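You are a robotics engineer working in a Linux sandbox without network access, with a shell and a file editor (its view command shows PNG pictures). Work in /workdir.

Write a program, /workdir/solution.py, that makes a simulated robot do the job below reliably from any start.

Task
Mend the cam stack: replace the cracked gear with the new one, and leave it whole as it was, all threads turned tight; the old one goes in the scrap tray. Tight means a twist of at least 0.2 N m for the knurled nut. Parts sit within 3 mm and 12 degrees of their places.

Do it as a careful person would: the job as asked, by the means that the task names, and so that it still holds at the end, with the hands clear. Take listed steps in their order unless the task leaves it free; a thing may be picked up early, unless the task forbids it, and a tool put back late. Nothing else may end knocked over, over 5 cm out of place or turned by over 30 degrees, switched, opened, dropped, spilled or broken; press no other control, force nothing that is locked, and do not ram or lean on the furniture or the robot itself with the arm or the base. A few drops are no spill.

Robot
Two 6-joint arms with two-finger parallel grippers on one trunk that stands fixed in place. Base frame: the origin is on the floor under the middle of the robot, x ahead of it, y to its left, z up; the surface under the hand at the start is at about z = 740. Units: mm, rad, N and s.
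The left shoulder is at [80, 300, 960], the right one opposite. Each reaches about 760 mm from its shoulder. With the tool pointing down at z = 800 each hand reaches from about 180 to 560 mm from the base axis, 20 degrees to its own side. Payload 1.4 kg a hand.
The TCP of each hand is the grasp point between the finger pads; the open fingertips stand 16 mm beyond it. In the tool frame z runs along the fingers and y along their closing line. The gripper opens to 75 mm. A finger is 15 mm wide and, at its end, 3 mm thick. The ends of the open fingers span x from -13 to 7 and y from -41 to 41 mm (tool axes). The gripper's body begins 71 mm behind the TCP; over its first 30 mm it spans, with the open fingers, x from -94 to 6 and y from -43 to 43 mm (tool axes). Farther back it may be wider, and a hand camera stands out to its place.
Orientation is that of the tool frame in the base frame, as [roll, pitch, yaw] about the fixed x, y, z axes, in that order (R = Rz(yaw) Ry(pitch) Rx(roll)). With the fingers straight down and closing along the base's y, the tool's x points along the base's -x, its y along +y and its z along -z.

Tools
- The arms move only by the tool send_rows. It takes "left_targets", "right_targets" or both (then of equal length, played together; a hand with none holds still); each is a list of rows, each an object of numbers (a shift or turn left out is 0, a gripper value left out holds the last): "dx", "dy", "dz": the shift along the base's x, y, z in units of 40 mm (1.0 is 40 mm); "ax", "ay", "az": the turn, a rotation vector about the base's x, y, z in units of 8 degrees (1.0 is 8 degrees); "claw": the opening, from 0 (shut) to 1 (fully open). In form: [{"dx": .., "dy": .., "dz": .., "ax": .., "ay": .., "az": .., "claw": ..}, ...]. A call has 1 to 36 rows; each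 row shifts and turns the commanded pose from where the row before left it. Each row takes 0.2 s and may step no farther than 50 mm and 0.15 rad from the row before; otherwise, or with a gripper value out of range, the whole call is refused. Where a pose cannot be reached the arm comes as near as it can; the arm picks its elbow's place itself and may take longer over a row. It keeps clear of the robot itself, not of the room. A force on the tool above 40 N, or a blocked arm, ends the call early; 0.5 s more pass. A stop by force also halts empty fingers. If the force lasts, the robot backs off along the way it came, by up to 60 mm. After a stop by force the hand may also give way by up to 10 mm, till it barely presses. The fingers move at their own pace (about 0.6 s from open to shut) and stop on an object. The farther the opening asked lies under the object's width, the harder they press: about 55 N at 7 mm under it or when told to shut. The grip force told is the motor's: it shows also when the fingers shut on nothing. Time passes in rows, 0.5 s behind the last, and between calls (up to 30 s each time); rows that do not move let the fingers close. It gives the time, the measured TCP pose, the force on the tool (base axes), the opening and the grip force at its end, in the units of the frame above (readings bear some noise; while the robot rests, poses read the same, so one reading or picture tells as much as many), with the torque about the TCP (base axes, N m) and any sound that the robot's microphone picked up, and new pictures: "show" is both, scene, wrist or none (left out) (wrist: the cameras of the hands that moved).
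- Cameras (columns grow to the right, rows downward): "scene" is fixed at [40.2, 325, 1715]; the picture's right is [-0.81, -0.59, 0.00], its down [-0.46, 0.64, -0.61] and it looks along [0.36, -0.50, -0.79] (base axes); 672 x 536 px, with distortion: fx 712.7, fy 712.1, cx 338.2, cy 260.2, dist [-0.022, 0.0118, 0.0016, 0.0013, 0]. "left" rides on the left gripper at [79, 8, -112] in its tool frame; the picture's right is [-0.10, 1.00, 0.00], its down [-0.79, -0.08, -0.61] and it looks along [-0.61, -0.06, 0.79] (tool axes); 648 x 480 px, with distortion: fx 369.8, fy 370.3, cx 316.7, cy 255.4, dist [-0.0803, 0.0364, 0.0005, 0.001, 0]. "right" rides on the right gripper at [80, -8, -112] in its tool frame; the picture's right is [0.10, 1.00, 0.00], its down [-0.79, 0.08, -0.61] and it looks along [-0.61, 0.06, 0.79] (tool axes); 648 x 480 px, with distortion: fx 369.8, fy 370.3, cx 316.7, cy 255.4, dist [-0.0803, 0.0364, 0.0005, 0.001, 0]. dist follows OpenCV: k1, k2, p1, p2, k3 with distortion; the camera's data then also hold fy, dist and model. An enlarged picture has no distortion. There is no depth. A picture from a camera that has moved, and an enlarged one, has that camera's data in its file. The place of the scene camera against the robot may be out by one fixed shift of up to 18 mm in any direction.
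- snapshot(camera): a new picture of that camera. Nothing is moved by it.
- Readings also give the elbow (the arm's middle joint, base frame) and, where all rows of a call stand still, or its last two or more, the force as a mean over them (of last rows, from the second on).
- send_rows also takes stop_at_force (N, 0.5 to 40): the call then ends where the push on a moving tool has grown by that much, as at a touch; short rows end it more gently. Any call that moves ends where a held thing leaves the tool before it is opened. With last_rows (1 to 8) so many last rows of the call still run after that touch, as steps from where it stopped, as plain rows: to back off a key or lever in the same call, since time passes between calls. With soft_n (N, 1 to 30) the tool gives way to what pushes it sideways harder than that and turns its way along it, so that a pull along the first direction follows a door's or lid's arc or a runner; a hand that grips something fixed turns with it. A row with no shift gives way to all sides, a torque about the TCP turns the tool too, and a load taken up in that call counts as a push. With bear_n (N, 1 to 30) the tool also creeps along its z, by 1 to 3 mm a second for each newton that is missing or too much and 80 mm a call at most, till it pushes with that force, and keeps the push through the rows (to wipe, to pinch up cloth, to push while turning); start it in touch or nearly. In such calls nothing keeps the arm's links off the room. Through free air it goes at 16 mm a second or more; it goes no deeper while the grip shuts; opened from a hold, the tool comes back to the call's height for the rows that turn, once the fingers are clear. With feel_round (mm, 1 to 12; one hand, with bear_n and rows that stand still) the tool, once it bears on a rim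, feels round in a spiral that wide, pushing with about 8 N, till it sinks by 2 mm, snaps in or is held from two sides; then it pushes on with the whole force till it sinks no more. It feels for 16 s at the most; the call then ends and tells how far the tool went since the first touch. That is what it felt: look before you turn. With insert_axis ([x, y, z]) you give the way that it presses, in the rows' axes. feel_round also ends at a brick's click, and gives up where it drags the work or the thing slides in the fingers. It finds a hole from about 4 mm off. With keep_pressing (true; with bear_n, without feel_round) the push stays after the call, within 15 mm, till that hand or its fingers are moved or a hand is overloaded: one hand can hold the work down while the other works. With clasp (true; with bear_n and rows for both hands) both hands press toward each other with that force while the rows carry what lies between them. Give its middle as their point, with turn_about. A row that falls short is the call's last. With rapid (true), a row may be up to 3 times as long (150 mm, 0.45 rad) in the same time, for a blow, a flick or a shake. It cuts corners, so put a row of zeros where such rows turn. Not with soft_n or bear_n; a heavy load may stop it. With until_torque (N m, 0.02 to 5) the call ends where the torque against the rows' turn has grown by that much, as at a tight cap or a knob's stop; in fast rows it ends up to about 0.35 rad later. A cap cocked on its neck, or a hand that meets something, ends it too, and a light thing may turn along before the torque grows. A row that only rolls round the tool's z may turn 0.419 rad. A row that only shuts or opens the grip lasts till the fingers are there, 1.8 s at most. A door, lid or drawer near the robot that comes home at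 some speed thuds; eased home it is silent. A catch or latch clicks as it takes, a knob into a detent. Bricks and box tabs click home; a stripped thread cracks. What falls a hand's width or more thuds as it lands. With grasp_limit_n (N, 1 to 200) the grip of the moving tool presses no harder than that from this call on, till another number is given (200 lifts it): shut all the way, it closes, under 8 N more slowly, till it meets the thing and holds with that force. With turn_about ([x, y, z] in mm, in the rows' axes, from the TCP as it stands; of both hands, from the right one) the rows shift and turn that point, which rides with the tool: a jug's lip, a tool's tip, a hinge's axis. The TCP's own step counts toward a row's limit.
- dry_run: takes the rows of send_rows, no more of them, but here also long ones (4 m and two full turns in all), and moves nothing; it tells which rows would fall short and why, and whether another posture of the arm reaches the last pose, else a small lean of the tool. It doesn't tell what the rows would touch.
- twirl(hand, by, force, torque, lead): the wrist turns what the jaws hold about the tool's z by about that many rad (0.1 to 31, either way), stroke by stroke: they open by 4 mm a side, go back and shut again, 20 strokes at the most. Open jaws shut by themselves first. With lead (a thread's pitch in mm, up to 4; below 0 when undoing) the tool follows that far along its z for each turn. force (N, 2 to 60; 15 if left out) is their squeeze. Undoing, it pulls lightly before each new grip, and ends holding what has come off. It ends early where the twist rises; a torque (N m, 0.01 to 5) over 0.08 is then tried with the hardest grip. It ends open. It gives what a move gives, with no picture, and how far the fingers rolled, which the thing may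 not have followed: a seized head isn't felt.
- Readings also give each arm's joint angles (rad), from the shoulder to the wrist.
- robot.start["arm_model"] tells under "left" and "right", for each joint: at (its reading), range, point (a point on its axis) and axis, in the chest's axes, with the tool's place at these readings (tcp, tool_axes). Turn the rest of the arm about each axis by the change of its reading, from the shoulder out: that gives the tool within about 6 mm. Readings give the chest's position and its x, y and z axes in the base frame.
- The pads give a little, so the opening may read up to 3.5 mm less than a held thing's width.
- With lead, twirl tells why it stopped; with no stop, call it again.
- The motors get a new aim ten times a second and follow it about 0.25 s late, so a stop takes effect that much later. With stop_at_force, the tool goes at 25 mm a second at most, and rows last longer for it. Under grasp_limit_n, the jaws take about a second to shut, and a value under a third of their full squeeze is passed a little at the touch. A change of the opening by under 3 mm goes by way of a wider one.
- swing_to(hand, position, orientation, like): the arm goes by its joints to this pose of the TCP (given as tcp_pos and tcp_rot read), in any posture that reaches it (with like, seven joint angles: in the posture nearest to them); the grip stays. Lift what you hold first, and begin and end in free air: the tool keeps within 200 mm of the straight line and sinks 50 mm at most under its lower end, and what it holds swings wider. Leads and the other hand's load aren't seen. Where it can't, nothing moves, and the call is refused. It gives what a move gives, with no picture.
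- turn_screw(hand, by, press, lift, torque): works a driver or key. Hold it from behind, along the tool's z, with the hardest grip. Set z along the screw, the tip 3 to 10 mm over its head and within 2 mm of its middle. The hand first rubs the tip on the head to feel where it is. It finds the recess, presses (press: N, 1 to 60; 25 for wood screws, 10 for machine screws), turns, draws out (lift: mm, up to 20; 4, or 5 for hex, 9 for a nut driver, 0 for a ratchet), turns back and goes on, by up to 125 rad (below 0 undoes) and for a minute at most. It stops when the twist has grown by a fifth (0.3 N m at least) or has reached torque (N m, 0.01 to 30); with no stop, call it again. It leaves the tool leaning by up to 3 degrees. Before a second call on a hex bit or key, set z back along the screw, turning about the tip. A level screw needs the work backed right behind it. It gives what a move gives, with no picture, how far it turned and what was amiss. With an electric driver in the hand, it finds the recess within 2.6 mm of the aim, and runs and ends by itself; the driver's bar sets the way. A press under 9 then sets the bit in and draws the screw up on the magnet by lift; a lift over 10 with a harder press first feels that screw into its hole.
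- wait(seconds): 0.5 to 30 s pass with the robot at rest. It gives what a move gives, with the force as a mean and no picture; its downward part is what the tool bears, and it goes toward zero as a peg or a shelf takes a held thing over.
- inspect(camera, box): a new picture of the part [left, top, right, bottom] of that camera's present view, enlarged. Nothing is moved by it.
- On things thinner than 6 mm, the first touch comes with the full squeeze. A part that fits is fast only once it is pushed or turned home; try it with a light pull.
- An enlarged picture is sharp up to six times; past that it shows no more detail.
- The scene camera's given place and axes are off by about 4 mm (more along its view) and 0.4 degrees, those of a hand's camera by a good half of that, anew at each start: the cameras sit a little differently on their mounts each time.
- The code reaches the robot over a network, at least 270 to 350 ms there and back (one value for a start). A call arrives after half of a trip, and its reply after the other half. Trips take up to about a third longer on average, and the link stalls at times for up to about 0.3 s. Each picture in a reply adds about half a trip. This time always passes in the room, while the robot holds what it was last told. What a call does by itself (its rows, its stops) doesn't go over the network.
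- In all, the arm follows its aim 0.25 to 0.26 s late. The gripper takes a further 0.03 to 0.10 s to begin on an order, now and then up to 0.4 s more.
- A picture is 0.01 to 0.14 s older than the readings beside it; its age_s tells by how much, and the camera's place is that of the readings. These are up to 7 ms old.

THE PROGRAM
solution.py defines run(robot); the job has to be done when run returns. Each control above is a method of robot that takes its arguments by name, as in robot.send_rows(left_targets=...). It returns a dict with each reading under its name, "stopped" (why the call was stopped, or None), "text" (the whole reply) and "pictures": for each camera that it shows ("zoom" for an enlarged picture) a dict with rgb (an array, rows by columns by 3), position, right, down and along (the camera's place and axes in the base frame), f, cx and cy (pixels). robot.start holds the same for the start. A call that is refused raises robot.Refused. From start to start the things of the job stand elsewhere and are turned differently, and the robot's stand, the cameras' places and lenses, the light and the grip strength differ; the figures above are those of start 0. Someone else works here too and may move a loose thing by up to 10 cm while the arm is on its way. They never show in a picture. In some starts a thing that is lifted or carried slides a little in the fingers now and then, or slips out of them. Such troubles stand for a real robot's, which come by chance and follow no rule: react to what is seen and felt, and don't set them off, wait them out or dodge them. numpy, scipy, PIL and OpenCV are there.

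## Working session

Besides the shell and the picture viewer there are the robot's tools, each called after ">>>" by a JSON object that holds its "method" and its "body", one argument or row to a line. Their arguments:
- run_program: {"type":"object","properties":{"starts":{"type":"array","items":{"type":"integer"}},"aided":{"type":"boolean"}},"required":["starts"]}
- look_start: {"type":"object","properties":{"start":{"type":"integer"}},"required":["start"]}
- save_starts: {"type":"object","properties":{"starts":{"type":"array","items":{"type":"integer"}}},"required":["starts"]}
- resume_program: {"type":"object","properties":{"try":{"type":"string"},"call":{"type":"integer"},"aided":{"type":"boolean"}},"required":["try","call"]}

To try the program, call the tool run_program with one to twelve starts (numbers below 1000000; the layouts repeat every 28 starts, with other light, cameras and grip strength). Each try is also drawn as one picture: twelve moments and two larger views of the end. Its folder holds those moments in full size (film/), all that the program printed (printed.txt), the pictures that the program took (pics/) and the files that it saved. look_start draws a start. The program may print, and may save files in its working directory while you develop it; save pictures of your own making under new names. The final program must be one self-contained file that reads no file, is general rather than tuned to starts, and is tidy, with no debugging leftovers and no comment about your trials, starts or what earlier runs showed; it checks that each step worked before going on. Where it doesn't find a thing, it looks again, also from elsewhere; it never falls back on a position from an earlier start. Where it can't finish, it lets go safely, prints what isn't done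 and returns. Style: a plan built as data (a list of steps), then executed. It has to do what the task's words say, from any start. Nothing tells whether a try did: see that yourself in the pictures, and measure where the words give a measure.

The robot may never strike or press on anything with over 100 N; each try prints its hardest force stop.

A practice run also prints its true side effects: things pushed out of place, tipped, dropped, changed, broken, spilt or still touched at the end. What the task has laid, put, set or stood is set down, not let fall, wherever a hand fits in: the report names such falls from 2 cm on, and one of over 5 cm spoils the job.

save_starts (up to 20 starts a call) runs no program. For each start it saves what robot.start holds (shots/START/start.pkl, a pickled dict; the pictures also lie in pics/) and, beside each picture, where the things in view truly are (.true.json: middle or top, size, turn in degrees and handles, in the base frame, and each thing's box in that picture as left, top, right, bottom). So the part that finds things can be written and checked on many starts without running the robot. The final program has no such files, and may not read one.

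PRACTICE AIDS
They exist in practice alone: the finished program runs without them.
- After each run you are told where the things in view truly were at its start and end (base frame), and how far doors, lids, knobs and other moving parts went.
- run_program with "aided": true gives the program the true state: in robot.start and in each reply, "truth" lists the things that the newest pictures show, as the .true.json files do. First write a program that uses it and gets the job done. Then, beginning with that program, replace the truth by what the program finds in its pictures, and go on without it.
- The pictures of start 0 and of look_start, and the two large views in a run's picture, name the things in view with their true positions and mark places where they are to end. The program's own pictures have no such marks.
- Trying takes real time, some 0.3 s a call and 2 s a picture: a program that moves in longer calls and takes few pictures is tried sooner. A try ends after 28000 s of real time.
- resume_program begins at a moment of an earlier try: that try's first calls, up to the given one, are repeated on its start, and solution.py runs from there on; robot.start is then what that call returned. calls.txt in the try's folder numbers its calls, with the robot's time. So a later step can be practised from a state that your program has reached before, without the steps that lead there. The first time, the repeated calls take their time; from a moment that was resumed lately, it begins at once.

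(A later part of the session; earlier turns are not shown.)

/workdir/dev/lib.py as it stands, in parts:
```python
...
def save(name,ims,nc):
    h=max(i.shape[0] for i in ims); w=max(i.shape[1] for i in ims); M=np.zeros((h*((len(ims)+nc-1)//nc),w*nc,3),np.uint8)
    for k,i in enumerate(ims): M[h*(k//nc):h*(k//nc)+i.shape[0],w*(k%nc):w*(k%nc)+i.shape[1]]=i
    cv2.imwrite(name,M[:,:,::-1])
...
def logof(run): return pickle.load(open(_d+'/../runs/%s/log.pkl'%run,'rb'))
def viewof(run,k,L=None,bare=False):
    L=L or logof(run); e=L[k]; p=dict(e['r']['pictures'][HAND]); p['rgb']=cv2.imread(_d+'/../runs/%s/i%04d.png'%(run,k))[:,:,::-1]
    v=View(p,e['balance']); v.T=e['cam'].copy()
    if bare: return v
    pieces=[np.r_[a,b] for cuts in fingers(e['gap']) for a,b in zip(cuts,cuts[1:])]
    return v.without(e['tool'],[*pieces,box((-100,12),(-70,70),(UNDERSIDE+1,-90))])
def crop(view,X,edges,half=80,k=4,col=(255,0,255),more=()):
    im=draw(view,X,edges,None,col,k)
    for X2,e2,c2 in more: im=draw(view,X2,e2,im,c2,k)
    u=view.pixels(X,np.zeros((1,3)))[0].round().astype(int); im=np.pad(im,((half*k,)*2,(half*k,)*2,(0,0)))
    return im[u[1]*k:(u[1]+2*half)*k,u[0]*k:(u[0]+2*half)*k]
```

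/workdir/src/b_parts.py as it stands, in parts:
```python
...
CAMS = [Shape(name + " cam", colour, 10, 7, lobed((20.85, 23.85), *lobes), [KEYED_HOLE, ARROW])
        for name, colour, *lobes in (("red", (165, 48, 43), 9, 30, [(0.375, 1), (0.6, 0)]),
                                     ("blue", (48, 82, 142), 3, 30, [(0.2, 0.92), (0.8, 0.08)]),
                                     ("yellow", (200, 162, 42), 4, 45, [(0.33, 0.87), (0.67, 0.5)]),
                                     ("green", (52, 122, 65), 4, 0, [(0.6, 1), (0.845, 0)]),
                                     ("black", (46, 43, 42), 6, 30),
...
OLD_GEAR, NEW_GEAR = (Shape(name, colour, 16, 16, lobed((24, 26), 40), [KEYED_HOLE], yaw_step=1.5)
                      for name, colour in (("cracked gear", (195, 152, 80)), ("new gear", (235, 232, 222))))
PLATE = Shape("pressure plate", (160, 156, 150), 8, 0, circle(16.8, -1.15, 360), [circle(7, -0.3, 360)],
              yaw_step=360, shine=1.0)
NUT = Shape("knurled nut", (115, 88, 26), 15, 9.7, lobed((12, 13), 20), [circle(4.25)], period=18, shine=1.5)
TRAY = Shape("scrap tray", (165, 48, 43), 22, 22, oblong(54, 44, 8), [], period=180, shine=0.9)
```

```bash
cd /workdir && cat runs/012_start0/out.txt | cut -c1-220 | tail -150
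```

```text
  198 t351 send n10 claw 63  -> tip [  2.7   2.1 888.5] h -35.3 lean 10.2 lead [-2.7 -1.1 -1.9] gap 62.6 F [-4. -0. -1.] Mz -0.02 
  199 t353 send n5   -> tip [ -2.9  -1.2 813.4] h -34.8 lean 10.0 lead [-1.6 -0.6 -3.2] gap 62.6 F [-2. -1. -0.] Mz -0.01 
  200 look
       learn base y [-0.5  0.1  0.6] [ 0.3 -0.1] n 118 share 0.74 tip moved [ 0.2 -0.  -0.1] 
       learn y [-0.3  0.7  0.3] [0.4 0.1] n 268 share 0.71 tip moved [-0.  -0.1  0.1] 
     red cam thr spot 0.59 n 268 share 0.71 [  0.    0.4 799.9] [0.1 0.  0.8] d [ 0.   0.4 -0.1] TRUE off [ 0.   0.4 -0.1] yaw -0 tilt 0
  201 t355 send n4   -> tip [  0.8   0.3 795.8] h -34.9 lean 9.7 lead [-2.8 -0.5 -4.7] gap 62.6 F [0. 0. 1.] Mz 0.02 
  202 t356 send n2   -> tip [  0.9   0.5 793.7] h -35.0 lean 10.0 lead [-2.1  0.   0.4] gap 62.6 F [0. 0. 0.] Mz 0.00 
  203 t358 send n2 claw 0 {'grasp_limit_n': 35} -> tip [  0.4  -0.3 793.5] h -35.2 lean 10.2 lead [-1.6  0.8  0.5] gap 46.9 F [-0. -1. -0.] Mz 0.00 
  204 look
       learn base y [-0.4 -0.   0.6] [0.6 0.5] n 120 share 0.83 tip moved [ 0. -0. -0.] 
       learn y [-0.4  0.7  0.2] [ 0.7 -0.1] n 230 share 0.72 tip moved [-0.  -0.1  0.1] 
     red cam thr spot 0.38 n 230 share 0.72 [ -0.1   0.3 799.9] [ 0.2 -0.1  0.8] d [-0.1  0.3 -0.1] TRUE off [-0.1  0.4 -0.1] yaw -0 tilt 0
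  205 t362 send n12   -> tip [  0.7  -0.8 883.9] h -35.1 lean 10.1 lead [-1.2  1.3  4.6] gap 46.9 F [-1. -0. -1.] Mz -0.01 
  206 t365 send n8   -> tip [-174.2 -124.2  849. ] h -35.2 lean 10.1 lead [-3.3  1.2  1.1] gap 46.9 F [4. 2. 0.] Mz -0.05 
  207 t366 send n4   -> tip [-177.8 -123.9  786.8] h -35.2 lean 10.7 lead [-3.9  2.3 -1.4] gap 46.9 F [ 0. -0.  1.] Mz -0.01 
  208 look
     red cam held spot 0.42 n 347 share 0.80 [-178.6 -123.4  792.7] [ 0.  -0.4  0.8] d [ 0.  -0.1 -0.1] TRUE off [-0.6  0.6 -0.3] yaw -0 tilt 1
       learn base y [-0.2  0.3 -0.5] [-0.1  0. ] n 79 share 0.78 tip moved [ 0.3 -0.1  0.1] 
     free [-204. -110.] True
  209 t368 send n3   -> tip [-199.9 -112.1  790.4] h -35.0 lean 10.4 lead [-3.2  1.  -0.5] gap 46.9 F [ 1. -1. -2.] Mz 0.03 
  210 t370 send n2   -> tip [-204.2 -109.9  769.6] h -34.9 lean 10.4 lead [-2.1 -0.1 -3.1] gap 46.9 F [0. 0. 0.] Mz 0.03 
!!!!! OUT OF REACH time: 370.7
left_tcp_pos: [306.1, 300.0, 1031.6]
left_tcp_rot: [3.137, 0.002, 3.133]
left_ft_force: [-0.2, 0.2, -0.2]
left_torque: [-0.01, 0.0, -0.02]
left_finger_gap: 74.7
left_grip_force: 0.1
left_joint angles: [0.005, 0.084, 0.0, 1.531, 1.524, 1.576, -0.003]
left_elbow: [104.2, 297.3, 1223.4]
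rig
  211 t371 send n5   -> tip [-204.  -109.5  758.6] h -34.8 lean 10.3 lead [ -1.9  -1.7 -18.8] gap 46.9 F [-0. -0.  1.] Mz 0.00 
!!!!! OUT OF REACH time: 371.8
left_tcp_pos: [306.1, 300.0, 1031.6]
left_tcp_rot: [3.137, 0.002, 3.133]
left_ft_force: [0.4, -0.3, 0.1]
left_torque: [-0.02, 0.02, 0.01]
left_finger_gap: 74.7
left_grip_force: 0.0
left_joint angles: [0.005, 0.084, 0.0, 1.531, 1.524, 1.576, -0.003]
left_elbow: [104.2, 297.3, 1223.4]
righ
  212 t372 send n3   -> tip [-205.2 -109.9  757.3] h -34.8 lean 10.2 lead [ -8.5  -5.1 -23.3] gap 46.9 F [-1. -1.  0.] Mz 0.02 
set cam 1 aside: the red cam meets something
  213 t373 send n4   -> tip [-170.3 -118.3  811.3] h -35.2 lean 11.4 lead [ -6.6  -4.5 -21.5] gap 46.9 F [-1.  0.  0.] Mz -0.03 
  214 t375 send n2   -> tip [-178.1 -123.2  798.7] h -35.0 lean 10.2 lead [ -8.7  -5.3 -23.9] gap 46.9 F [ 0. -0.  1.] Mz 0.01 
  215 look
     red cam held spot 0.47 n 336 share 0.77 [-178.7 -122.5  804.4] [-0.1 -0.   1.1] d [ 0.  -0.  -0.1] TRUE off [ 0.3 -0.5 -0.6] yaw 0 tilt 0
       learn base y [ 0.2 -0.7  0.3] [-0.  0.] n 86 share 0.82 tip moved [-0.3  0.4 -0.2] 
     free [-204. -110.] True
  216 t377 send n3   -> tip [-195.6 -107.7  811.3] h -35.3 lean 10.4 lead [ -6.9  -4.1 -21.3] gap 46.9 F [ 1. -0.  0.] Mz 0.02 
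  217 t378 send n3   -> tip [-205.6 -110.9  784. ] h -34.7 lean 9.7 lead [ -8.3  -4.7 -25.1] gap 46.9 F [-0. -0.  1.] Mz -0.02 
  218 t380 send n5   -> tip [-205.5 -111.6  757.5] h -35.2 lean 10.0 lead [ -9.3  -5.2 -23.9] gap 46.9 F [ 0.  0. -0.] Mz 0.00 
  219 t381 send n2   -> tip [-206.4 -112.   757.3] h -34.9 lean 10.0 lead [ -8.6  -4.4 -23.6] gap 46.9 F [-0. -0. -1.] Mz -0.01 
set cam 1 aside: the red cam meets something
  220 t383 send n4   -> tip [-169.8 -117.2  813.4] h -34.7 lean 10.8 lead [ -7.1  -4.5 -23.5] gap 46.9 F [-2.  0.  1.] Mz 0.00 
  221 t384 send n2   -> tip [-179.  -123.5  800.2] h -34.9 lean 10.2 lead [ -7.5  -5.1 -25.6] gap 46.9 F [-1.  1. -1.] Mz -0.01 
  222 look
     red cam held spot 0.42 n 345 share 0.79 [-179.4 -122.7  805.8] [-0.2  0.4  1.1] d [ 0.1  0.  -0. ] TRUE off [-0.4  0.2 -0.2] yaw 0 tilt 0
       learn base y [-0.1 -0.3 -0. ] [ 0.1 -0.1] n 84 share 0.81 tip moved [0.  0.2 0. ] 
     free [-204. -110.] True
  223 t386 send n3   -> tip [-194.8 -107.3  814.6] h -35.3 lean 10.7 lead [ -7.8  -4.5 -24.7] gap 46.9 F [1. 1. 0.] Mz -0.02 
  224 t387 send n3   -> tip [-204.2 -110.7  785. ] h -34.9 lean 10.1 lead [ -9.4  -6.  -26.1] gap 46.9 F [ 1. -1.  1.] Mz -0.02 
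  225 t389 send n5   -> tip [-204.5 -111.7  758.3] h -34.7 lean 10.1 lead [-10.5  -5.9 -24.7] gap 46.9 F [ 0. -1.  1.] Mz -0.03 
  226 t390 send n2   -> tip [-205.4 -111.2  757.8] h -35.0 lean 10.0 lead [ -9.4  -4.8 -24. ] gap 46.9 F [-0.  1.  0.] Mz 0.04 
set cam 1 aside: the red cam meets something
  227 t392 send n4   -> tip [-171.  -117.1  812.4] h -35.0 lean 11.2 lead [ -5.9  -4.6 -22.4] gap 46.9 F [-1. -0.  0.] Mz 0.00 
  228 t393 send n2   -> tip [-177.5 -122.9  799.5] h -35.0 lean 10.0 lead [ -9.5  -5.  -24.7] gap 46.9 F [0. 1. 0.] Mz -0.02 
  229 look
     red cam held spot 0.46 n 350 share 0.80 [-178.2 -122.3  805.4] [0.  0.4 1. ] d [ 0.1 -0.  -0. ] TRUE off [-0.2 -0.3 -0.6] yaw 0 tilt 0
       learn base y [ 0.2 -0.6  0.2] [0. 0.] n 80 share 0.76 tip moved [-0.2  0.4 -0.1] 
     free [-204. -110.] True
  230 t395 send n3   -> tip [-195.1 -106.5  811.9] h -35.2 lean 10.5 lead [ -7.5  -5.2 -21.9] gap 46.9 F [ 1.  0. -1.] Mz 0.02 
  231 t397 send n3   -> tip [-204.5 -111.2  783.5] h -34.8 lean 10.3 lead [ -8.9  -6.4 -24.6] gap 46.9 F [-1.  0.  1.] Mz -0.01 
  232 t399 send n5   -> tip [-205.7 -112.   757.7] h -34.8 lean 10.0 lead [ -9.5  -5.1 -24. ] gap 46.9 F [-0.  0.  1.] Mz -0.02 
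  233 t400 send n2   -> tip [-206.2 -112.2  757.2] h -35.3 lean 10.4 lead [ -8.5  -4.4 -23.4] gap 46.9 F [ 1.  0. -0.] Mz -0.02 
set cam 1 aside: the red cam meets something
  234 t401 send n4   -> tip [-170.5 -118.   812.6] h -34.8 lean 11.0 lead [ -6.6  -3.7 -22.7] gap 46.9 F [-1. -1. -0.] Mz -0.04 
  235 t403 send n2   -> tip [-177.8 -123.8  799.5] h -35.1 lean 10.1 lead [ -9.   -4.  -24.8] gap 46.9 F [1. 1. 1.] Mz -0.02 
  236 look
     red cam held spot 0.49 n 355 share 0.81 [-178.  -123.2  805.3] [0.  0.3 1. ] d [ 0. -0. -0.] TRUE off [-0.  -0.2 -0.7] yaw -0 tilt 0
       learn base y [ 0.2 -0.8  0.1] [-0.  0.] n 87 share 0.83 tip moved [-0.2  0.5 -0.1] 
     free [-204. -110.] True
  237 t405 send n3   -> tip [-194.5 -108.8  811.6] h -35.3 lean 10.5 lead [ -8.4  -2.7 -21.6] gap 46.9 F [ 2. -1. -0.] Mz 0.04 
  238 t406 send n3   -> tip [-206.  -110.4  782.6] h -35.0 lean 10.0 lead [ -8.1  -3.9 -23.6] gap 46.9 F [-1. -0.  1.] Mz -0.02 
  239 t408 send n5   -> tip [-205.9 -111.1  758.7] h -34.8 lean 10.3 lead [ -9.2  -5.8 -25. ] gap 46.9 F [-1.  0.  0.] Mz -0.03 
  240 t409 send n2   -> tip [-205.9 -111.1  758.7] h -34.8 lean 10.3 lead [ -9.   -5.6 -24.9] gap 46.9 F [1. 0. 1.] Mz 0.04 
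set cam 1 aside: the red cam meets something
=== -1 let go  call 240 t 409 wall 623
  241 t411 send n4   -> tip [-170.  -116.5  814. ] h -35.0 lean 11.5 lead [ -7.   -5.3 -24. ] gap 46.9 F [-2.  0. -0.] Mz -0.03 
  242 t412 send n2   -> tip [-177.4 -123.6  801.4] h -34.8 lean 10.0 lead [ -9.6  -4.7 -26.5] gap 46.9 F [0. 0. 0.] Mz -0.02 
  243 look
     red cam held spot 0.48 n 356 share 0.81 [-177.8 -122.8  807.2] [0.1 0.5 1.3] d [ 0.  0. -0.] TRUE off [ 0.1  0.2 -0.8] yaw 0 tilt 0
       learn base y [ 0.1 -0.1  0.2] [-0. -0.] n 78 share 0.74 tip moved [-0.1  0.  -0.1] 
     free [-204. -110.] True
  244 t414 send n3   -> tip [-196.  -107.1  813.3] h -35.2 lean 10.5 lead [ -6.7  -4.7 -23.2] gap 46.9 F [2. 0. 1.] Mz 0.04 
  245 t416 send n3   -> tip [-206.7 -111.3  783.1] h -34.9 lean 10.2 lead [ -6.9  -5.8 -24.2] gap 46.9 F [-2. -0.  1.] Mz 0.00 
  246 t417 send n5   -> tip [-206.4 -112.3  758.3] h -34.7 lean 10.2 lead [ -8.6  -5.9 -24.6] gap 46.9 F [0. 1. 0.] Mz -0.02 
  247 t419 send n2   -> tip [-206.2 -111.7  758.2] h -35.0 lean 10.3 lead [ -8.6  -4.9 -24.4] gap 46.9 F [-0. -0.  0.] Mz -0.01 
let go: the red cam meets something
  248 t420 send n4   -> tip [-170.4 -118.1  812.5] h -35.0 lean 11.3 lead [ -6.7  -3.4 -22.5] gap 46.9 F [-2. -0.  1.] Mz 0.02 
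  249 t421 send n2   -> tip [-178.4 -123.   799.4] h -34.9 lean 10.1 lead [ -8.8  -3.8 -24.5] gap 46.9 F [0. 0. 0.] Mz 0.04 
  250 look
     red cam held spot 0.47 n 343 share 0.78 [-178.6 -122.3  805.3] [-0.   0.3  1.3] d [ 0.  -0.  -0.1] TRUE off [ 0.3 -0.3 -0.7] yaw 0 tilt 0
       learn base y [ 0.1 -0.2  0.2] [-0.1  0. ] n 88 share 0.84 tip moved [-0.2  0.1 -0.1] 
     free [-204. -110.] True
  251 t424 send n3   -> tip [-193.6 -108.3  813.3] h -35.4 lean 10.7 lead [ -9.1  -3.3 -23.3] gap 46.9 F [ 3.  1. -1.] Mz -0.04 
  252 t425 send n3   -> tip [-204.  -109.7  784. ] h -34.9 lean 10.0 lead [-10.  -5. -25.] gap 46.9 F [-0. -0.  2.] Mz 0.04 
  253 t427 send n5   -> tip [-205.3 -110.8  759.3] h -34.7 lean 10.0 lead [-10.1  -5.5 -25.6] gap 46.9 F [-0.  0.  1.] Mz -0.02 
  254 t428 send n2   -> tip [-205.4 -111.2  758.5] h -35.0 lean 10.0 lead [ -9.6  -5.  -24.7] gap 46.9 F [-0.  0.  1.] Mz -0.01 
let go: the red cam meets something
  255 t430 send n4   -> tip [-169.5 -117.7  813.2] h -35.2 lean 11.3 lead [ -7.1  -5.2 -23.3] gap 46.9 F [-0.  0. -1.] Mz -0.03 
  256 t431 send n2   -> tip [-177.3 -121.9  798.8] h -35.0 lean 10.0 lead [ -9.4  -7.2 -24. ] gap 46.9 F [-2. -0.  1.] Mz 0.03 
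  257 look
     red cam held spot 0.49 n 346 share 0.79 [-177.8 -121.3  804.7] [-0.1  0.5  1.2] d [ 0.  -0.  -0.1] TRUE off [ 0.1  0.7 -0.3] yaw 0 tilt 0
       learn base y [-0.   0.1 -0.1] [-0.1  0. ] n 75 share 0.71 tip moved [ 0. -0. -0.] 
     free [-204. -110.] True
  258 t433 send n3   -> tip [-193.9 -108.2  812.7] h -35.3 lean 10.7 lead [ -8.9  -3.5 -22.7] gap 46.9 F [ 2. -1.  0.] Mz 0.01 
  259 t434 send n3   -> tip [-204.7 -110.   783.8] h -35.0 lean 10.2 lead [ -9.2  -4.9 -24.7] gap 46.9 F [-0. -1.  1.] Mz 0.02 
  260 t436 send n5   -> tip [-206.1 -110.6  758.2] h -34.7 lean 10.0 lead [ -9.6  -5.4 -24.4] gap 46.9 F [0. 1. 0.] Mz 0.00 
  261 t437 send n2   -> tip [-207.4 -111.8  756.9] h -34.6 lean 9.9 lead [ -7.6  -4.8 -22.9] gap 46.9 F [-1.  0.  0.] Mz 0.01 
let go: the red cam meets something
  262 t439 send n4   -> tip [-169.1 -118.5  813. ] h -35.0 lean 11.0 lead [ -7.6  -4.4 -23.2] gap 46.9 F [-2. -0.  0.] Mz -0.01 
  263 t440 send n2   -> tip [-178.5 -123.   798.3] h -35.1 lean 10.0 lead [ -8.1  -5.4 -23.6] gap 46.9 F [-1. -0.  0.] Mz 0.02 
  264 look
     red cam held spot 0.43 n 351 share 0.80 [-178.8 -122.3  804.1] [-0.2  0.6  1.1] d [ 0. -0. -0.] TRUE off [ 0.2 -0.3 -0.9] yaw 0 tilt 0
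       learn base y [ 0.  -0.3 -0. ] [-0.1  0. ] n 88 share 0.85 tip moved [-0.1  0.2 -0.1] 
     free [-204. -110.] True
  265 t442 send n3   -> tip [-194.9 -107.5  811.2] h -34.9 lean 10.5 lead [ -8.   -4.  -21.2] gap 46.9 F [ 1. -0. -0.] Mz 0.01 
  266 t444 send n3   -> tip [-203.4 -109.5  784.2] h -35.2 lean 10.0 lead [-10.4  -6.  -25.1] gap 46.9 F [ 0. -1.  1.] Mz -0.01 
  267 t445 send n5   -> tip [-206.5 -112.1  757.8] h -34.9 lean 10.3 lead [ -8.6  -5.8 -24.1] gap 46.9 F [-1.  0.  1.] Mz 0.01 
  268 t446 send n2   -> tip [-207.  -110.9  757.9] h -35.0 lean 9.9 lead [ -8.1  -5.4 -23.9] gap 46.9 F [-1.  0.  1.] Mz 0.00 
let go: the red cam meets something
  269 t448 send n4   -> tip [-168.4 -117.4  813.6] h -34.9 lean 11.4 lead [ -8.4  -4.3 -23.7] gap 46.9 F [-2.  0. -0.] Mz -0.03 
  270 t449 send n2   -> tip [-178.7 -123.1  799.5] h -35.0 lean 10.2 lead [ -8.   -5.1 -24.8] gap 46.9 F [-0. -0. -0.] Mz 0.03 
  271 look
     red cam held spot 0.44 n 347 share 0.80 [-178.8 -122.4  805.2] [-0.2  0.2  1.3] d [ 0. -0. -0.] TRUE off [ 0.2  0.6 -0.8] yaw 0 tilt 0
       learn base y [ 0.1 -0.1  0. ] [-0.   0.1] n 85 share 0.81 tip moved [-0.1  0.1 -0. ] 
     free [-204. -110.] True
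  272 t451 send n3   -> tip [-194.2 -106.   812.6] h -35.2 lean 10.7 lead [ -8.8  -5.3 -22.7] gap 46.9 F [ 0. -0.  0.] Mz 0.03 
  273 t453 send n3   -> tip [-203.3 -109.9  783.6] h -34.6 lean 10.1 lead [-10.6  -6.7 -24.4] gap 46.9 F [-0.  0.  1.] Mz 0.01 
  274 t455 send n5   -> tip [-204.4 -111.5  757.7] h -35.0 lean 10.0 lead [-10.4  -6.7 -23.8] gap 46.9 F [ 0.  1. -0.] Mz 0.03 
  275 t456 send n2   -> tip [-204.8 -111.   757.6] h -35.1 lean 10.0 lead [-10.2  -5.8 -23.6] gap 46.9 F [ 0. -0.  0.] Mz 0.02 
let go: the red cam meets something
=== 23 clear the hand  call 275 t 456 wall 689
  276 t459 send n9 claw 75  -> tip [-141.2  -55.6  950.6] h -1.0 lean 10.8 lead [ -8.7  -4.2 -20.7] gap 74.8 F [-2. -1. -1.] Mz -0.03 
  277 t460 send n2   -> tip [-140.9  -55.8  949.5] h 0.5 lean 11.5 lead [ -9.1  -5.6 -21.7] gap 74.8 F [2. 0. 0.] Mz -0.01 
Not done: set cam 1 aside; scrap the cracked gear; fit the new gear; fit cam 1; fit cam 2; fit cam 3; fit cam 4; fit cam 5; fit cam 6; fit the pressure plate; put the nut on; tighten the nut; clear the hand
END t 460 wall 692
```

View /workdir/start0/pics/000_scene.png

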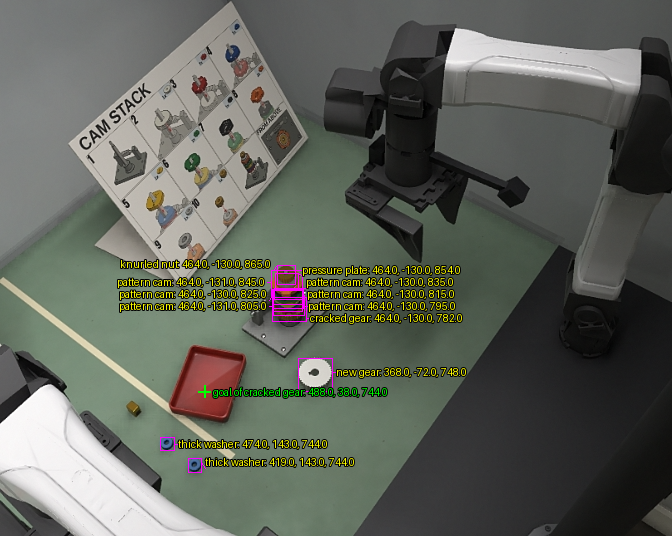

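```bash
cd /workdir && python3 - <<'E'
import sys; sys.path.insert(0,'dev')
from lib import *
L=logof('012_start0')
print(L[211]['r'].keys()); print(L[211]['r']['text'][-900:])
E
grep -a "free" runs/012_start*/out.txt | awk '{$1=$1};1' | uniq | head -50; grep -a "===" runs/012_start0/out.txt | head -13
```

```text
dict_keys(['stopped', 'text', 'time', 'right_tcp_pos', 'right_tcp_rot', 'right_ft_force', 'right_torque', 'right_finger_gap', 'right_grip_force', 'right_joint angles', 'right_elbow', 'right hand out of reach, approached as far as the arm can', "right joints allow a turn about the tool's z of", 'chest position', 'chest axes', 'truth', 'pictures'])
time: 370.7
left_tcp_pos: [306.1, 300.0, 1031.6]
left_tcp_rot: [3.137, 0.002, 3.133]
left_ft_force: [-0.2, 0.2, -0.2]
left_torque: [-0.01, 0.0, -0.02]
left_finger_gap: 74.7
left_grip_force: 0.1
left_joint angles: [0.005, 0.084, 0.0, 1.531, 1.524, 1.576, -0.003]
left_elbow: [104.2, 297.3, 1223.4]
right_tcp_pos: [257.4, -234.1, 775.7]
right_tcp_rot: [3.103, 0.202, 2.55]
right_ft_force: [-0.3, -0.2, 1.1]
right_torque: [0.06, 0.09, 0.0]
right_finger_gap: 46.9
right_grip_force: 32.6
right_joint angles: [0.267, 0.101, 0.0, 2.641, 0.236, 1.698, 0.845]
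right_elbow: [106.6, -289.4, 1225.3]
right hand out of reach, approached as far as the arm can: row 2 (row 2: the arm would meet the robot's body; short by 3.0 mm and 0.0 rad)
right joints allow a turn about the tool's z of: [1.222, 0.0]
chest position: [0.3, 0.0, 960.1]
chest axes: [[1.0, 0.0, 0.0], [0.0, 1.0, 0.0], [0.0, 0.0, 1.0]]
runs/012_start0/out.txt: free [ -68. -110.] True
runs/012_start0/out.txt: free [ -68. -178.] True
runs/012_start0/out.txt: free [-136. -110.] True
runs/012_start0/out.txt: free [ 0. -110.] True
runs/012_start0/out.txt: free [-136. -178.] True
runs/012_start0/out.txt: free [ 0. -178.] True
runs/012_start0/out.txt: free [-136. -42.] True
runs/012_start0/out.txt: free [-204. -110.] True
runs/012_start10/out.txt: free [ -68. -110.] True
runs/012_start10/out.txt: free [ -68. -178.] True
runs/012_start10/out.txt: free [-136. -110.] True
runs/012_start3/out.txt: free [ -68. -110.] True
runs/012_start3/out.txt: free [ -68. -178.] True
runs/012_start3/out.txt: free [-136. -110.] True
runs/012_start3/out.txt: free [ 0. -110.] True
runs/012_start3/out.txt: free [-136. -178.] True
runs/012_start3/out.txt: free [ 0. -178.] True
runs/012_start3/out.txt: free [-204. -110.] True
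runs/012_start5/out.txt: free [ -68. -110.] True
runs/012_start5/out.txt: free [ -68. -178.] True
runs/012_start5/out.txt: free [-136. -110.] True
=== 0 find the stack  call 0 t 0 wall 0
=== 1 find the new gear  call 13 t 19 wall 27
=== 2 find the scrap tray  call 17 t 27 wall 40
=== 3 unscrew the nut  call 21 t 34 wall 60
=== 4 set the nut aside  call 76 t 163 wall 283
=== 5 set the pressure plate aside  call 86 t 180 wall 307
=== 6 set cam 6 aside  call 103 t 205 wall 340
=== 7 set cam 5 aside  call 121 t 232 wall 378
=== 8 set cam 4 aside  call 141 t 262 wall 418
=== 9 set cam 3 aside  call 161 t 291 wall 456
=== 10 set cam 2 aside  call 179 t 320 wall 495
=== 11 set cam 1 aside  call 197 t 347 wall 537
=== -1 let go  call 240 t 409 wall 623
```

```bash
cd /workdir && grep -a -h "black cam" runs/012_start*/out.txt | cut -c1-170; grep -a -v "^ \|^===\|^left\|^rig\|^!!!" runs/012_start{3,5,10}/out.txt | cut -c1-200 | uniq -c
```

```text
     black cam thr spot 0.71 n 207 share 0.63 [ -0.1   0.3 839.9] [ 0.1 -0.1  9.5] d [-0.1  0.3 -0.1] TRUE off [-0.   0.3 -0.1] yaw 1 tilt 0
     black cam thr spot 0.41 n 140 share 0.52 [  0.1   0.6 839.9] [ 0.1 -0.1  9. ] d [ 0.1  0.6 -0.1] TRUE off [ 0.1 -0.3 -0.1] yaw 1 tilt 0
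     black cam held spot 0.62 n 275 share 0.73 [  21.8 -126.8  791. ] [ 0.1 -0.5 -1.8] d [ 0.1 -0.1  0.1] TRUE off [-0.1  0.2 -1. ] yaw 0 tilt 0
     black cam rest spot 0.81 n 356 share 0.81 [   0.5 -108.8  750. ] [-0.1 -0.1 -1.8] d [ 0.3 -0.8 -0. ] TRUE off [ 0.5  0.2 -0. ] yaw 0 tilt 0
     black cam thr spot 0.71 n 175 share 0.54 [ -0.    0.3 839.9] [ 0.  -0.  -3.3] d [-0.   0.3 -0.1] TRUE off [-0.   0.3 -0.1] yaw 1 tilt 0
     black cam thr spot 0.32 n 86 share 0.38 NONE at [  0.   0. 840.] [0. 0. 0.]
set cam 5 aside: the fingers missed the black cam
     black cam climb spot 0.75 n 210 share 0.64 [  0.1   0.  840.2] [ 0.  -0.1 -3.6] d [0.1 0.  0.2] TRUE off [0.1 0.  0.2] yaw 0 tilt 0
     black cam thr spot 0.72 n 170 share 0.52 [  0.1   0.1 840. ] [-0. -0. -4.] d [ 0.1  0.1 -0. ] TRUE off [ 0.1  0.1 -0. ] yaw 0 tilt 0
     black cam thr spot 0.34 n 96 share 0.41 NONE at [  0.   0. 840.] [0. 0. 0.]
set cam 5 aside: the fingers missed the black cam
     black cam climb spot 0.77 n 207 share 0.63 [ -0.   -0.  839.4] [-0.2 -0.  -4. ] d [-0.  -0.  -0.6] TRUE off [-0.  -0.1 -0.6] yaw 0 tilt 0
     black cam thr spot 0.72 n 164 share 0.51 [ -0.3   0.  839.9] [-0. -0. -4.] d [-0.3  0.  -0.1] TRUE off [-0.3  0.  -0.1] yaw 0 tilt 0
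     black cam thr spot 0.35 n 94 share 0.39 NONE at [  0.   0. 840.] [0. 0. 0.]
set cam 5 aside: the fingers missed the black cam
     black cam climb spot 0.76 n 213 share 0.64 [  0.1   0.1 839.3] [-0.2 -0.2 -1.2] d [ 0.1  0.1 -0.7] TRUE off [ 0.1  0.1 -0.7] yaw -0 tilt 0
     black cam thr spot 0.71 n 152 share 0.47 NONE at [  0.   0. 840.] [0. 0. 0.]
     black cam climb spot 0.76 n 208 share 0.63 [  0.1   0.1 839.2] [-0.2 -0.2 -1.5] d [ 0.1  0.1 -0.8] TRUE off [ 0.1  0.1 -0.8] yaw -0 tilt 0
     black cam thr spot 0.73 n 162 share 0.50 [ -0.2   0.3 839.8] [ 0.  -0.1 -1.4] d [-0.2  0.3 -0.2] TRUE off [-0.2  0.3 -0.2] yaw -0 tilt 0
     black cam thr spot 0.40 n 97 share 0.41 NONE at [  0.   0. 840.] [0. 0. 0.]
set cam 5 aside: the fingers missed the black cam
     black cam climb spot 0.74 n 207 share 0.63 [  0.2   0.3 839.9] [-0.1 -0.2 -1.4] d [ 0.2  0.3 -0.1] TRUE off [ 0.2  0.3 -0.1] yaw -0 tilt 0
     black cam thr spot 0.72 n 179 share 0.55 [  0.2   0.5 839.9] [ 0.  -0.1 -1.6] d [ 0.2  0.5 -0.1] TRUE off [ 0.2  0.5 -0.1] yaw -1 tilt 0
     black cam thr spot 0.41 n 89 share 0.38 NONE at [  0.   0. 840.] [0. 0. 0.]
set cam 5 aside: the fingers missed the black cam
     black cam thr spot 0.66 n 177 share 0.54 [ -0.2   0.4 839.8] [-0.  -0.1  8.7] d [-0.2  0.4 -0.2] TRUE off [-0.2  0.4 -0.2] yaw 1 tilt 0
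     black cam thr spot 0.34 n 77 share 0.25 NONE at [  0.   0. 840.] [0. 0. 0.]
set cam 5 aside: the fingers missed the black cam
     black cam climb spot 0.73 n 138 share 0.41 NONE at [  0.   0. 840.] [0. 0. 0.]
     black cam climb spot 0.67 n 164 share 0.49 NONE at [  0.   0. 848.] [0. 0. 0.]
     black cam climb spot 0.39 n 91 share 0.25 NONE at [  0.   0. 858.] [0. 0. 0.]
     black cam climb spot 0.23  NONE at [  0.   0. 868.] [0. 0. 0.]
     black cam climb spot 0.08  NONE at [  0.   0. 875.] [0. 0. 0.]
     black cam climb spot 0.04  NONE at [  0.   0. 883.] [0. 0. 0.]
     wide black cam [ 32.4  21.8 750. ] [  0.   0. -84.] 0.38
     black cam rest spot 0.30  NONE at [ 32.4  21.8 750. ] [  0.   0. -84.]
     black cam rest spot 0.30 n 92 share 0.28 NONE at [ 32.4  21.8 758. ] [  0.   0. -84.]
     wide black cam [ -6.8  28.5 750. ] [   0.    0. -144.] 0.39
     black cam rest spot 0.06  NONE at [ -6.8  28.5 750. ] [   0.    0. -144.]
     black cam rest spot 0.12  NONE at [ -6.8  28.5 758. ] [   0.    0. -144.]
     wide black cam [-28.3  45.1 750. ] [ 0.  0. 24.] 0.33
     wide black cam [ 226.4 -328.7  750. ] [  0.   0. 120.] 0.31
     wide black cam [ 42.9  -8.7 750. ] [ 0.  0. 84.] 0.26
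     wide black cam [-302.8  175.9  750. ] [  0.   0. 120.] 0.22
     wide black cam [-301.6 -343.8  750. ] [  0.   0. 180.] 0.25
set cam 5 aside: the black cam is nowhere to be seen
     black cam climb spot 0.72 n 229 share 0.70 [  0.2   0.3 840.5] [-0.  -0.3  9.1] d [0.2 0.3 0.5] TRUE off [-0.8  0.3  0.5] yaw 0 tilt 0
     black cam thr spot 0.65 n 195 share 0.60 [  0.3   0.4 840. ] [ 0.  -0.   9.1] d [ 0.3  0.4 -0. ] TRUE off [-0.7  0.4 -0. ] yaw 0 tilt 0
     black cam thr spot 0.40 n 78 share 0.25 NONE at [  0.   0. 840.] [0. 0. 0.]
set cam 5 aside: the fingers missed the black cam
     black cam climb spot 0.72 n 163 share 0.55 [  0.1   0.5 836.8] [ -0.8   1.4 128.3] d [ 0.1  0.5 -3.2] TRUE off [-0.8  0.4 -3.2] yaw 120 tilt 0
     black cam climb spot 0.75 n 168 share 0.58 [  0.3   0.3 840.1] [ -0.3  -0.1 127.9] d [0.3 0.3 3.3] TRUE off [-0.7  0.3  0.1] yaw 120 tilt 0
     black cam thr spot 0.39 n 104 share 0.34 NONE at [  0.   0. 840.] [0. 0. 0.]
set cam 5 aside: the fingers missed the black cam
     black cam climb spot 0.73 n 224 share 0.69 [  0.2   0.3 840.6] [ 0.  -0.2  7.1] d [0.2 0.3 0.6] TRUE off [-0.8  0.3  0.6] yaw 0 tilt 0
     black cam thr spot 0.63 n 186 share 0.57 [  0.3   0.4 840. ] [ 0.  -0.1  7.2] d [0.3 0.4 0. ] TRUE off [-0.7  0.4  0. ] yaw 0 tilt 0
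     black cam thr spot 0.39 n 126 share 0.50 [  0.3   0.7 840. ] [-0.   0.2  8.4] d [0.3 0.7 0. ] TRUE off [-0.7  0.7  0. ] yaw 1 tilt 0
     black cam held spot 0.62 n 241 share 0.66 [  28.4 -122.1  798.5] [ 0.  -0.6  7. ] d [ 0.  -0.4  0.2] TRUE off [-1.5 -0.1 -0.5] yaw -0 tilt 1
     black cam rest spot 0.79 n 334 share 0.76 [  -0.6 -109.3  750. ] [-0.  -0.1  6.6] d [ 0.2 -0.3 -0. ] TRUE off [ 0.4  0.7 -0. ] yaw -0 tilt 0
     black cam thr spot 0.66 n 192 share 0.59 [  0.1   0.5 839.9] [ 0.1 -0.   9.1] d [ 0.1  0.5 -0.1] TRUE off [ 0.1  0.5 -0.1] yaw 0 tilt 0
     black cam thr spot 0.32 n 124 share 0.49 NONE at [  0.   0. 840.] [0. 0. 0.]
set cam 5 aside: the fingers missed the black cam
     black cam climb spot 0.73 n 248 share 0.75 [  0.2   0.3 839.8] [ 0.  -0.2  9.3] d [ 0.2  0.3 -0.2] TRUE off [ 0.2  0.3 -0.2] yaw 0 tilt 0
     black cam thr spot 0.65 n 199 share 0.61 [  0.2   0.5 839.9] [0.1 0.  9.3] d [ 0.2  0.5 -0.1] TRUE off [ 0.2  0.6 -0.1] yaw 0 tilt 0
     black cam thr spot 0.35 n 115 share 0.46 NONE at [  0.   0. 840.] [0. 0. 0.]
set cam 5 aside: the fingers missed the black cam
     black cam climb spot 0.72 n 253 share 0.77 [  0.1   0.2 840.2] [ 0.  -0.2  7.9] d [0.1 0.2 0.2] TRUE off [0.2 0.2 0.2] yaw -0 tilt 0
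     black cam thr spot 0.68 n 209 share 0.64 [  0.1   0.4 839.9] [ 0.1 -0.   7.9] d [ 0.1  0.4 -0.1] TRUE off [ 0.1  0.4 -0.1] yaw -0 tilt 0
     black cam thr spot 0.34 n 94 share 0.31 NONE at [  0.   0. 840.] [0. 0. 0.]
set cam 5 aside: the fingers missed the black cam
     black cam climb spot 0.72 n 257 share 0.77 [ -0.    0.  839.8] [-0.1 -0.1  7.7] d [-0.   0.  -0.2] TRUE off [ 0.   0.  -0.2] yaw -0 tilt 0
     black cam thr spot 0.68 n 207 share 0.64 [ -0.2   0.2 839.9] [ 0.  -0.   7.6] d [-0.2  0.2 -0.1] TRUE off [-0.2  0.2 -0.1] yaw -0 tilt 0
     black cam thr spot 0.44 n 130 share 0.50 NONE at [  0.   0. 840.] [0. 0. 0.]
set cam 5 aside: the fingers missed the black cam
     black cam climb spot 0.70 n 253 share 0.76 [  0.    0.1 839.9] [-0.  -0.2  7.7] d [ 0.   0.1 -0.1] TRUE off [ 0.1  0.1 -0.1] yaw -0 tilt 0
     black cam thr spot 0.69 n 203 share 0.62 [ -0.1   0.2 839.9] [ 0.1 -0.   7.7] d [-0.1  0.2 -0.1] TRUE off [-0.1  0.2 -0.1] yaw -0 tilt 0
     black cam thr spot 0.35 n 120 share 0.48 NONE at [  0.   0. 840.] [0. 0. 0.]
set cam 5 aside: the fingers missed the black cam
      1 runs/012_start3/out.txt:set cam 5 aside: the fingers missed the black cam
      1 runs/012_start3/out.txt:set cam 5 aside: the black cam is nowhere to be seen
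      2 runs/012_start3/out.txt:set cam 5 aside: the fingers missed the black cam
      5 runs/012_start3/out.txt:set cam 2 aside: the blue cam meets something
      5 runs/012_start3/out.txt:let go: the blue cam meets something
      1 runs/012_start3/out.txt:Not done: set cam 2 aside; set cam 1 aside; scrap the cracked gear; fit the new gear; fit cam 1; fit cam 2; fit cam 3; fit cam 4; fit cam 5; fit cam 6; fit the pressure plate; 
      1 runs/012_start3/out.txt:END t 540 wall 802
      5 runs/012_start5/out.txt:set cam 5 aside: the fingers missed the black cam
      1 runs/012_start5/out.txt:Not done: set cam 5 aside; set cam 4 aside; set cam 3 aside; set cam 2 aside; set cam 1 aside; scrap the cracked gear; fit the new gear; fit cam 1; fit cam 2; fit cam 3; fit ca
      1 runs/012_start5/out.txt:END t 340 wall 518
      2 runs/012_start10/out.txt:find the stack: the stack's base is not to be seen
      5 runs/012_start10/out.txt:set cam 5 aside: the fingers missed the black cam
      1 runs/012_start10/out.txt:Not done: set cam 5 aside; set cam 4 aside; set cam 3 aside; set cam 2 aside; set cam 1 aside; scrap the cracked gear; fit the new gear; fit cam 1; fit cam 2; fit cam 3; fit c
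      1 runs/012_start10/out.txt:END t 396 wall 543
```

```bash
cd /workdir && cat > t17.py <<'E'
import sys; sys.path.insert(0,'dev')
from lib import *
ims=[]
S={s.name:s for s in (*CAMS, OLD_GEAR, NEW_GEAR, PLATE, NUT, TRAY)}
for run in ('012_start0','012_start3','012_start5','012_start10'):
    L=logof(run); n=0
    for k,e in enumerate(L):
        for name,X,spread,a,r in e.get('measures',[])[:1]:
            if name=='black cam' and n<3:
                v=viewof(run,k,L,bare=True); n+=1
                v.rgb=255*(v.rgb/255)**0.6
                ims.append(crop(v,X if r is None else r,S[name].edges,half=95,k=2))
save('tmp/a.png',ims,4)
E
python3 t17.py
```

```text
(no output)
```

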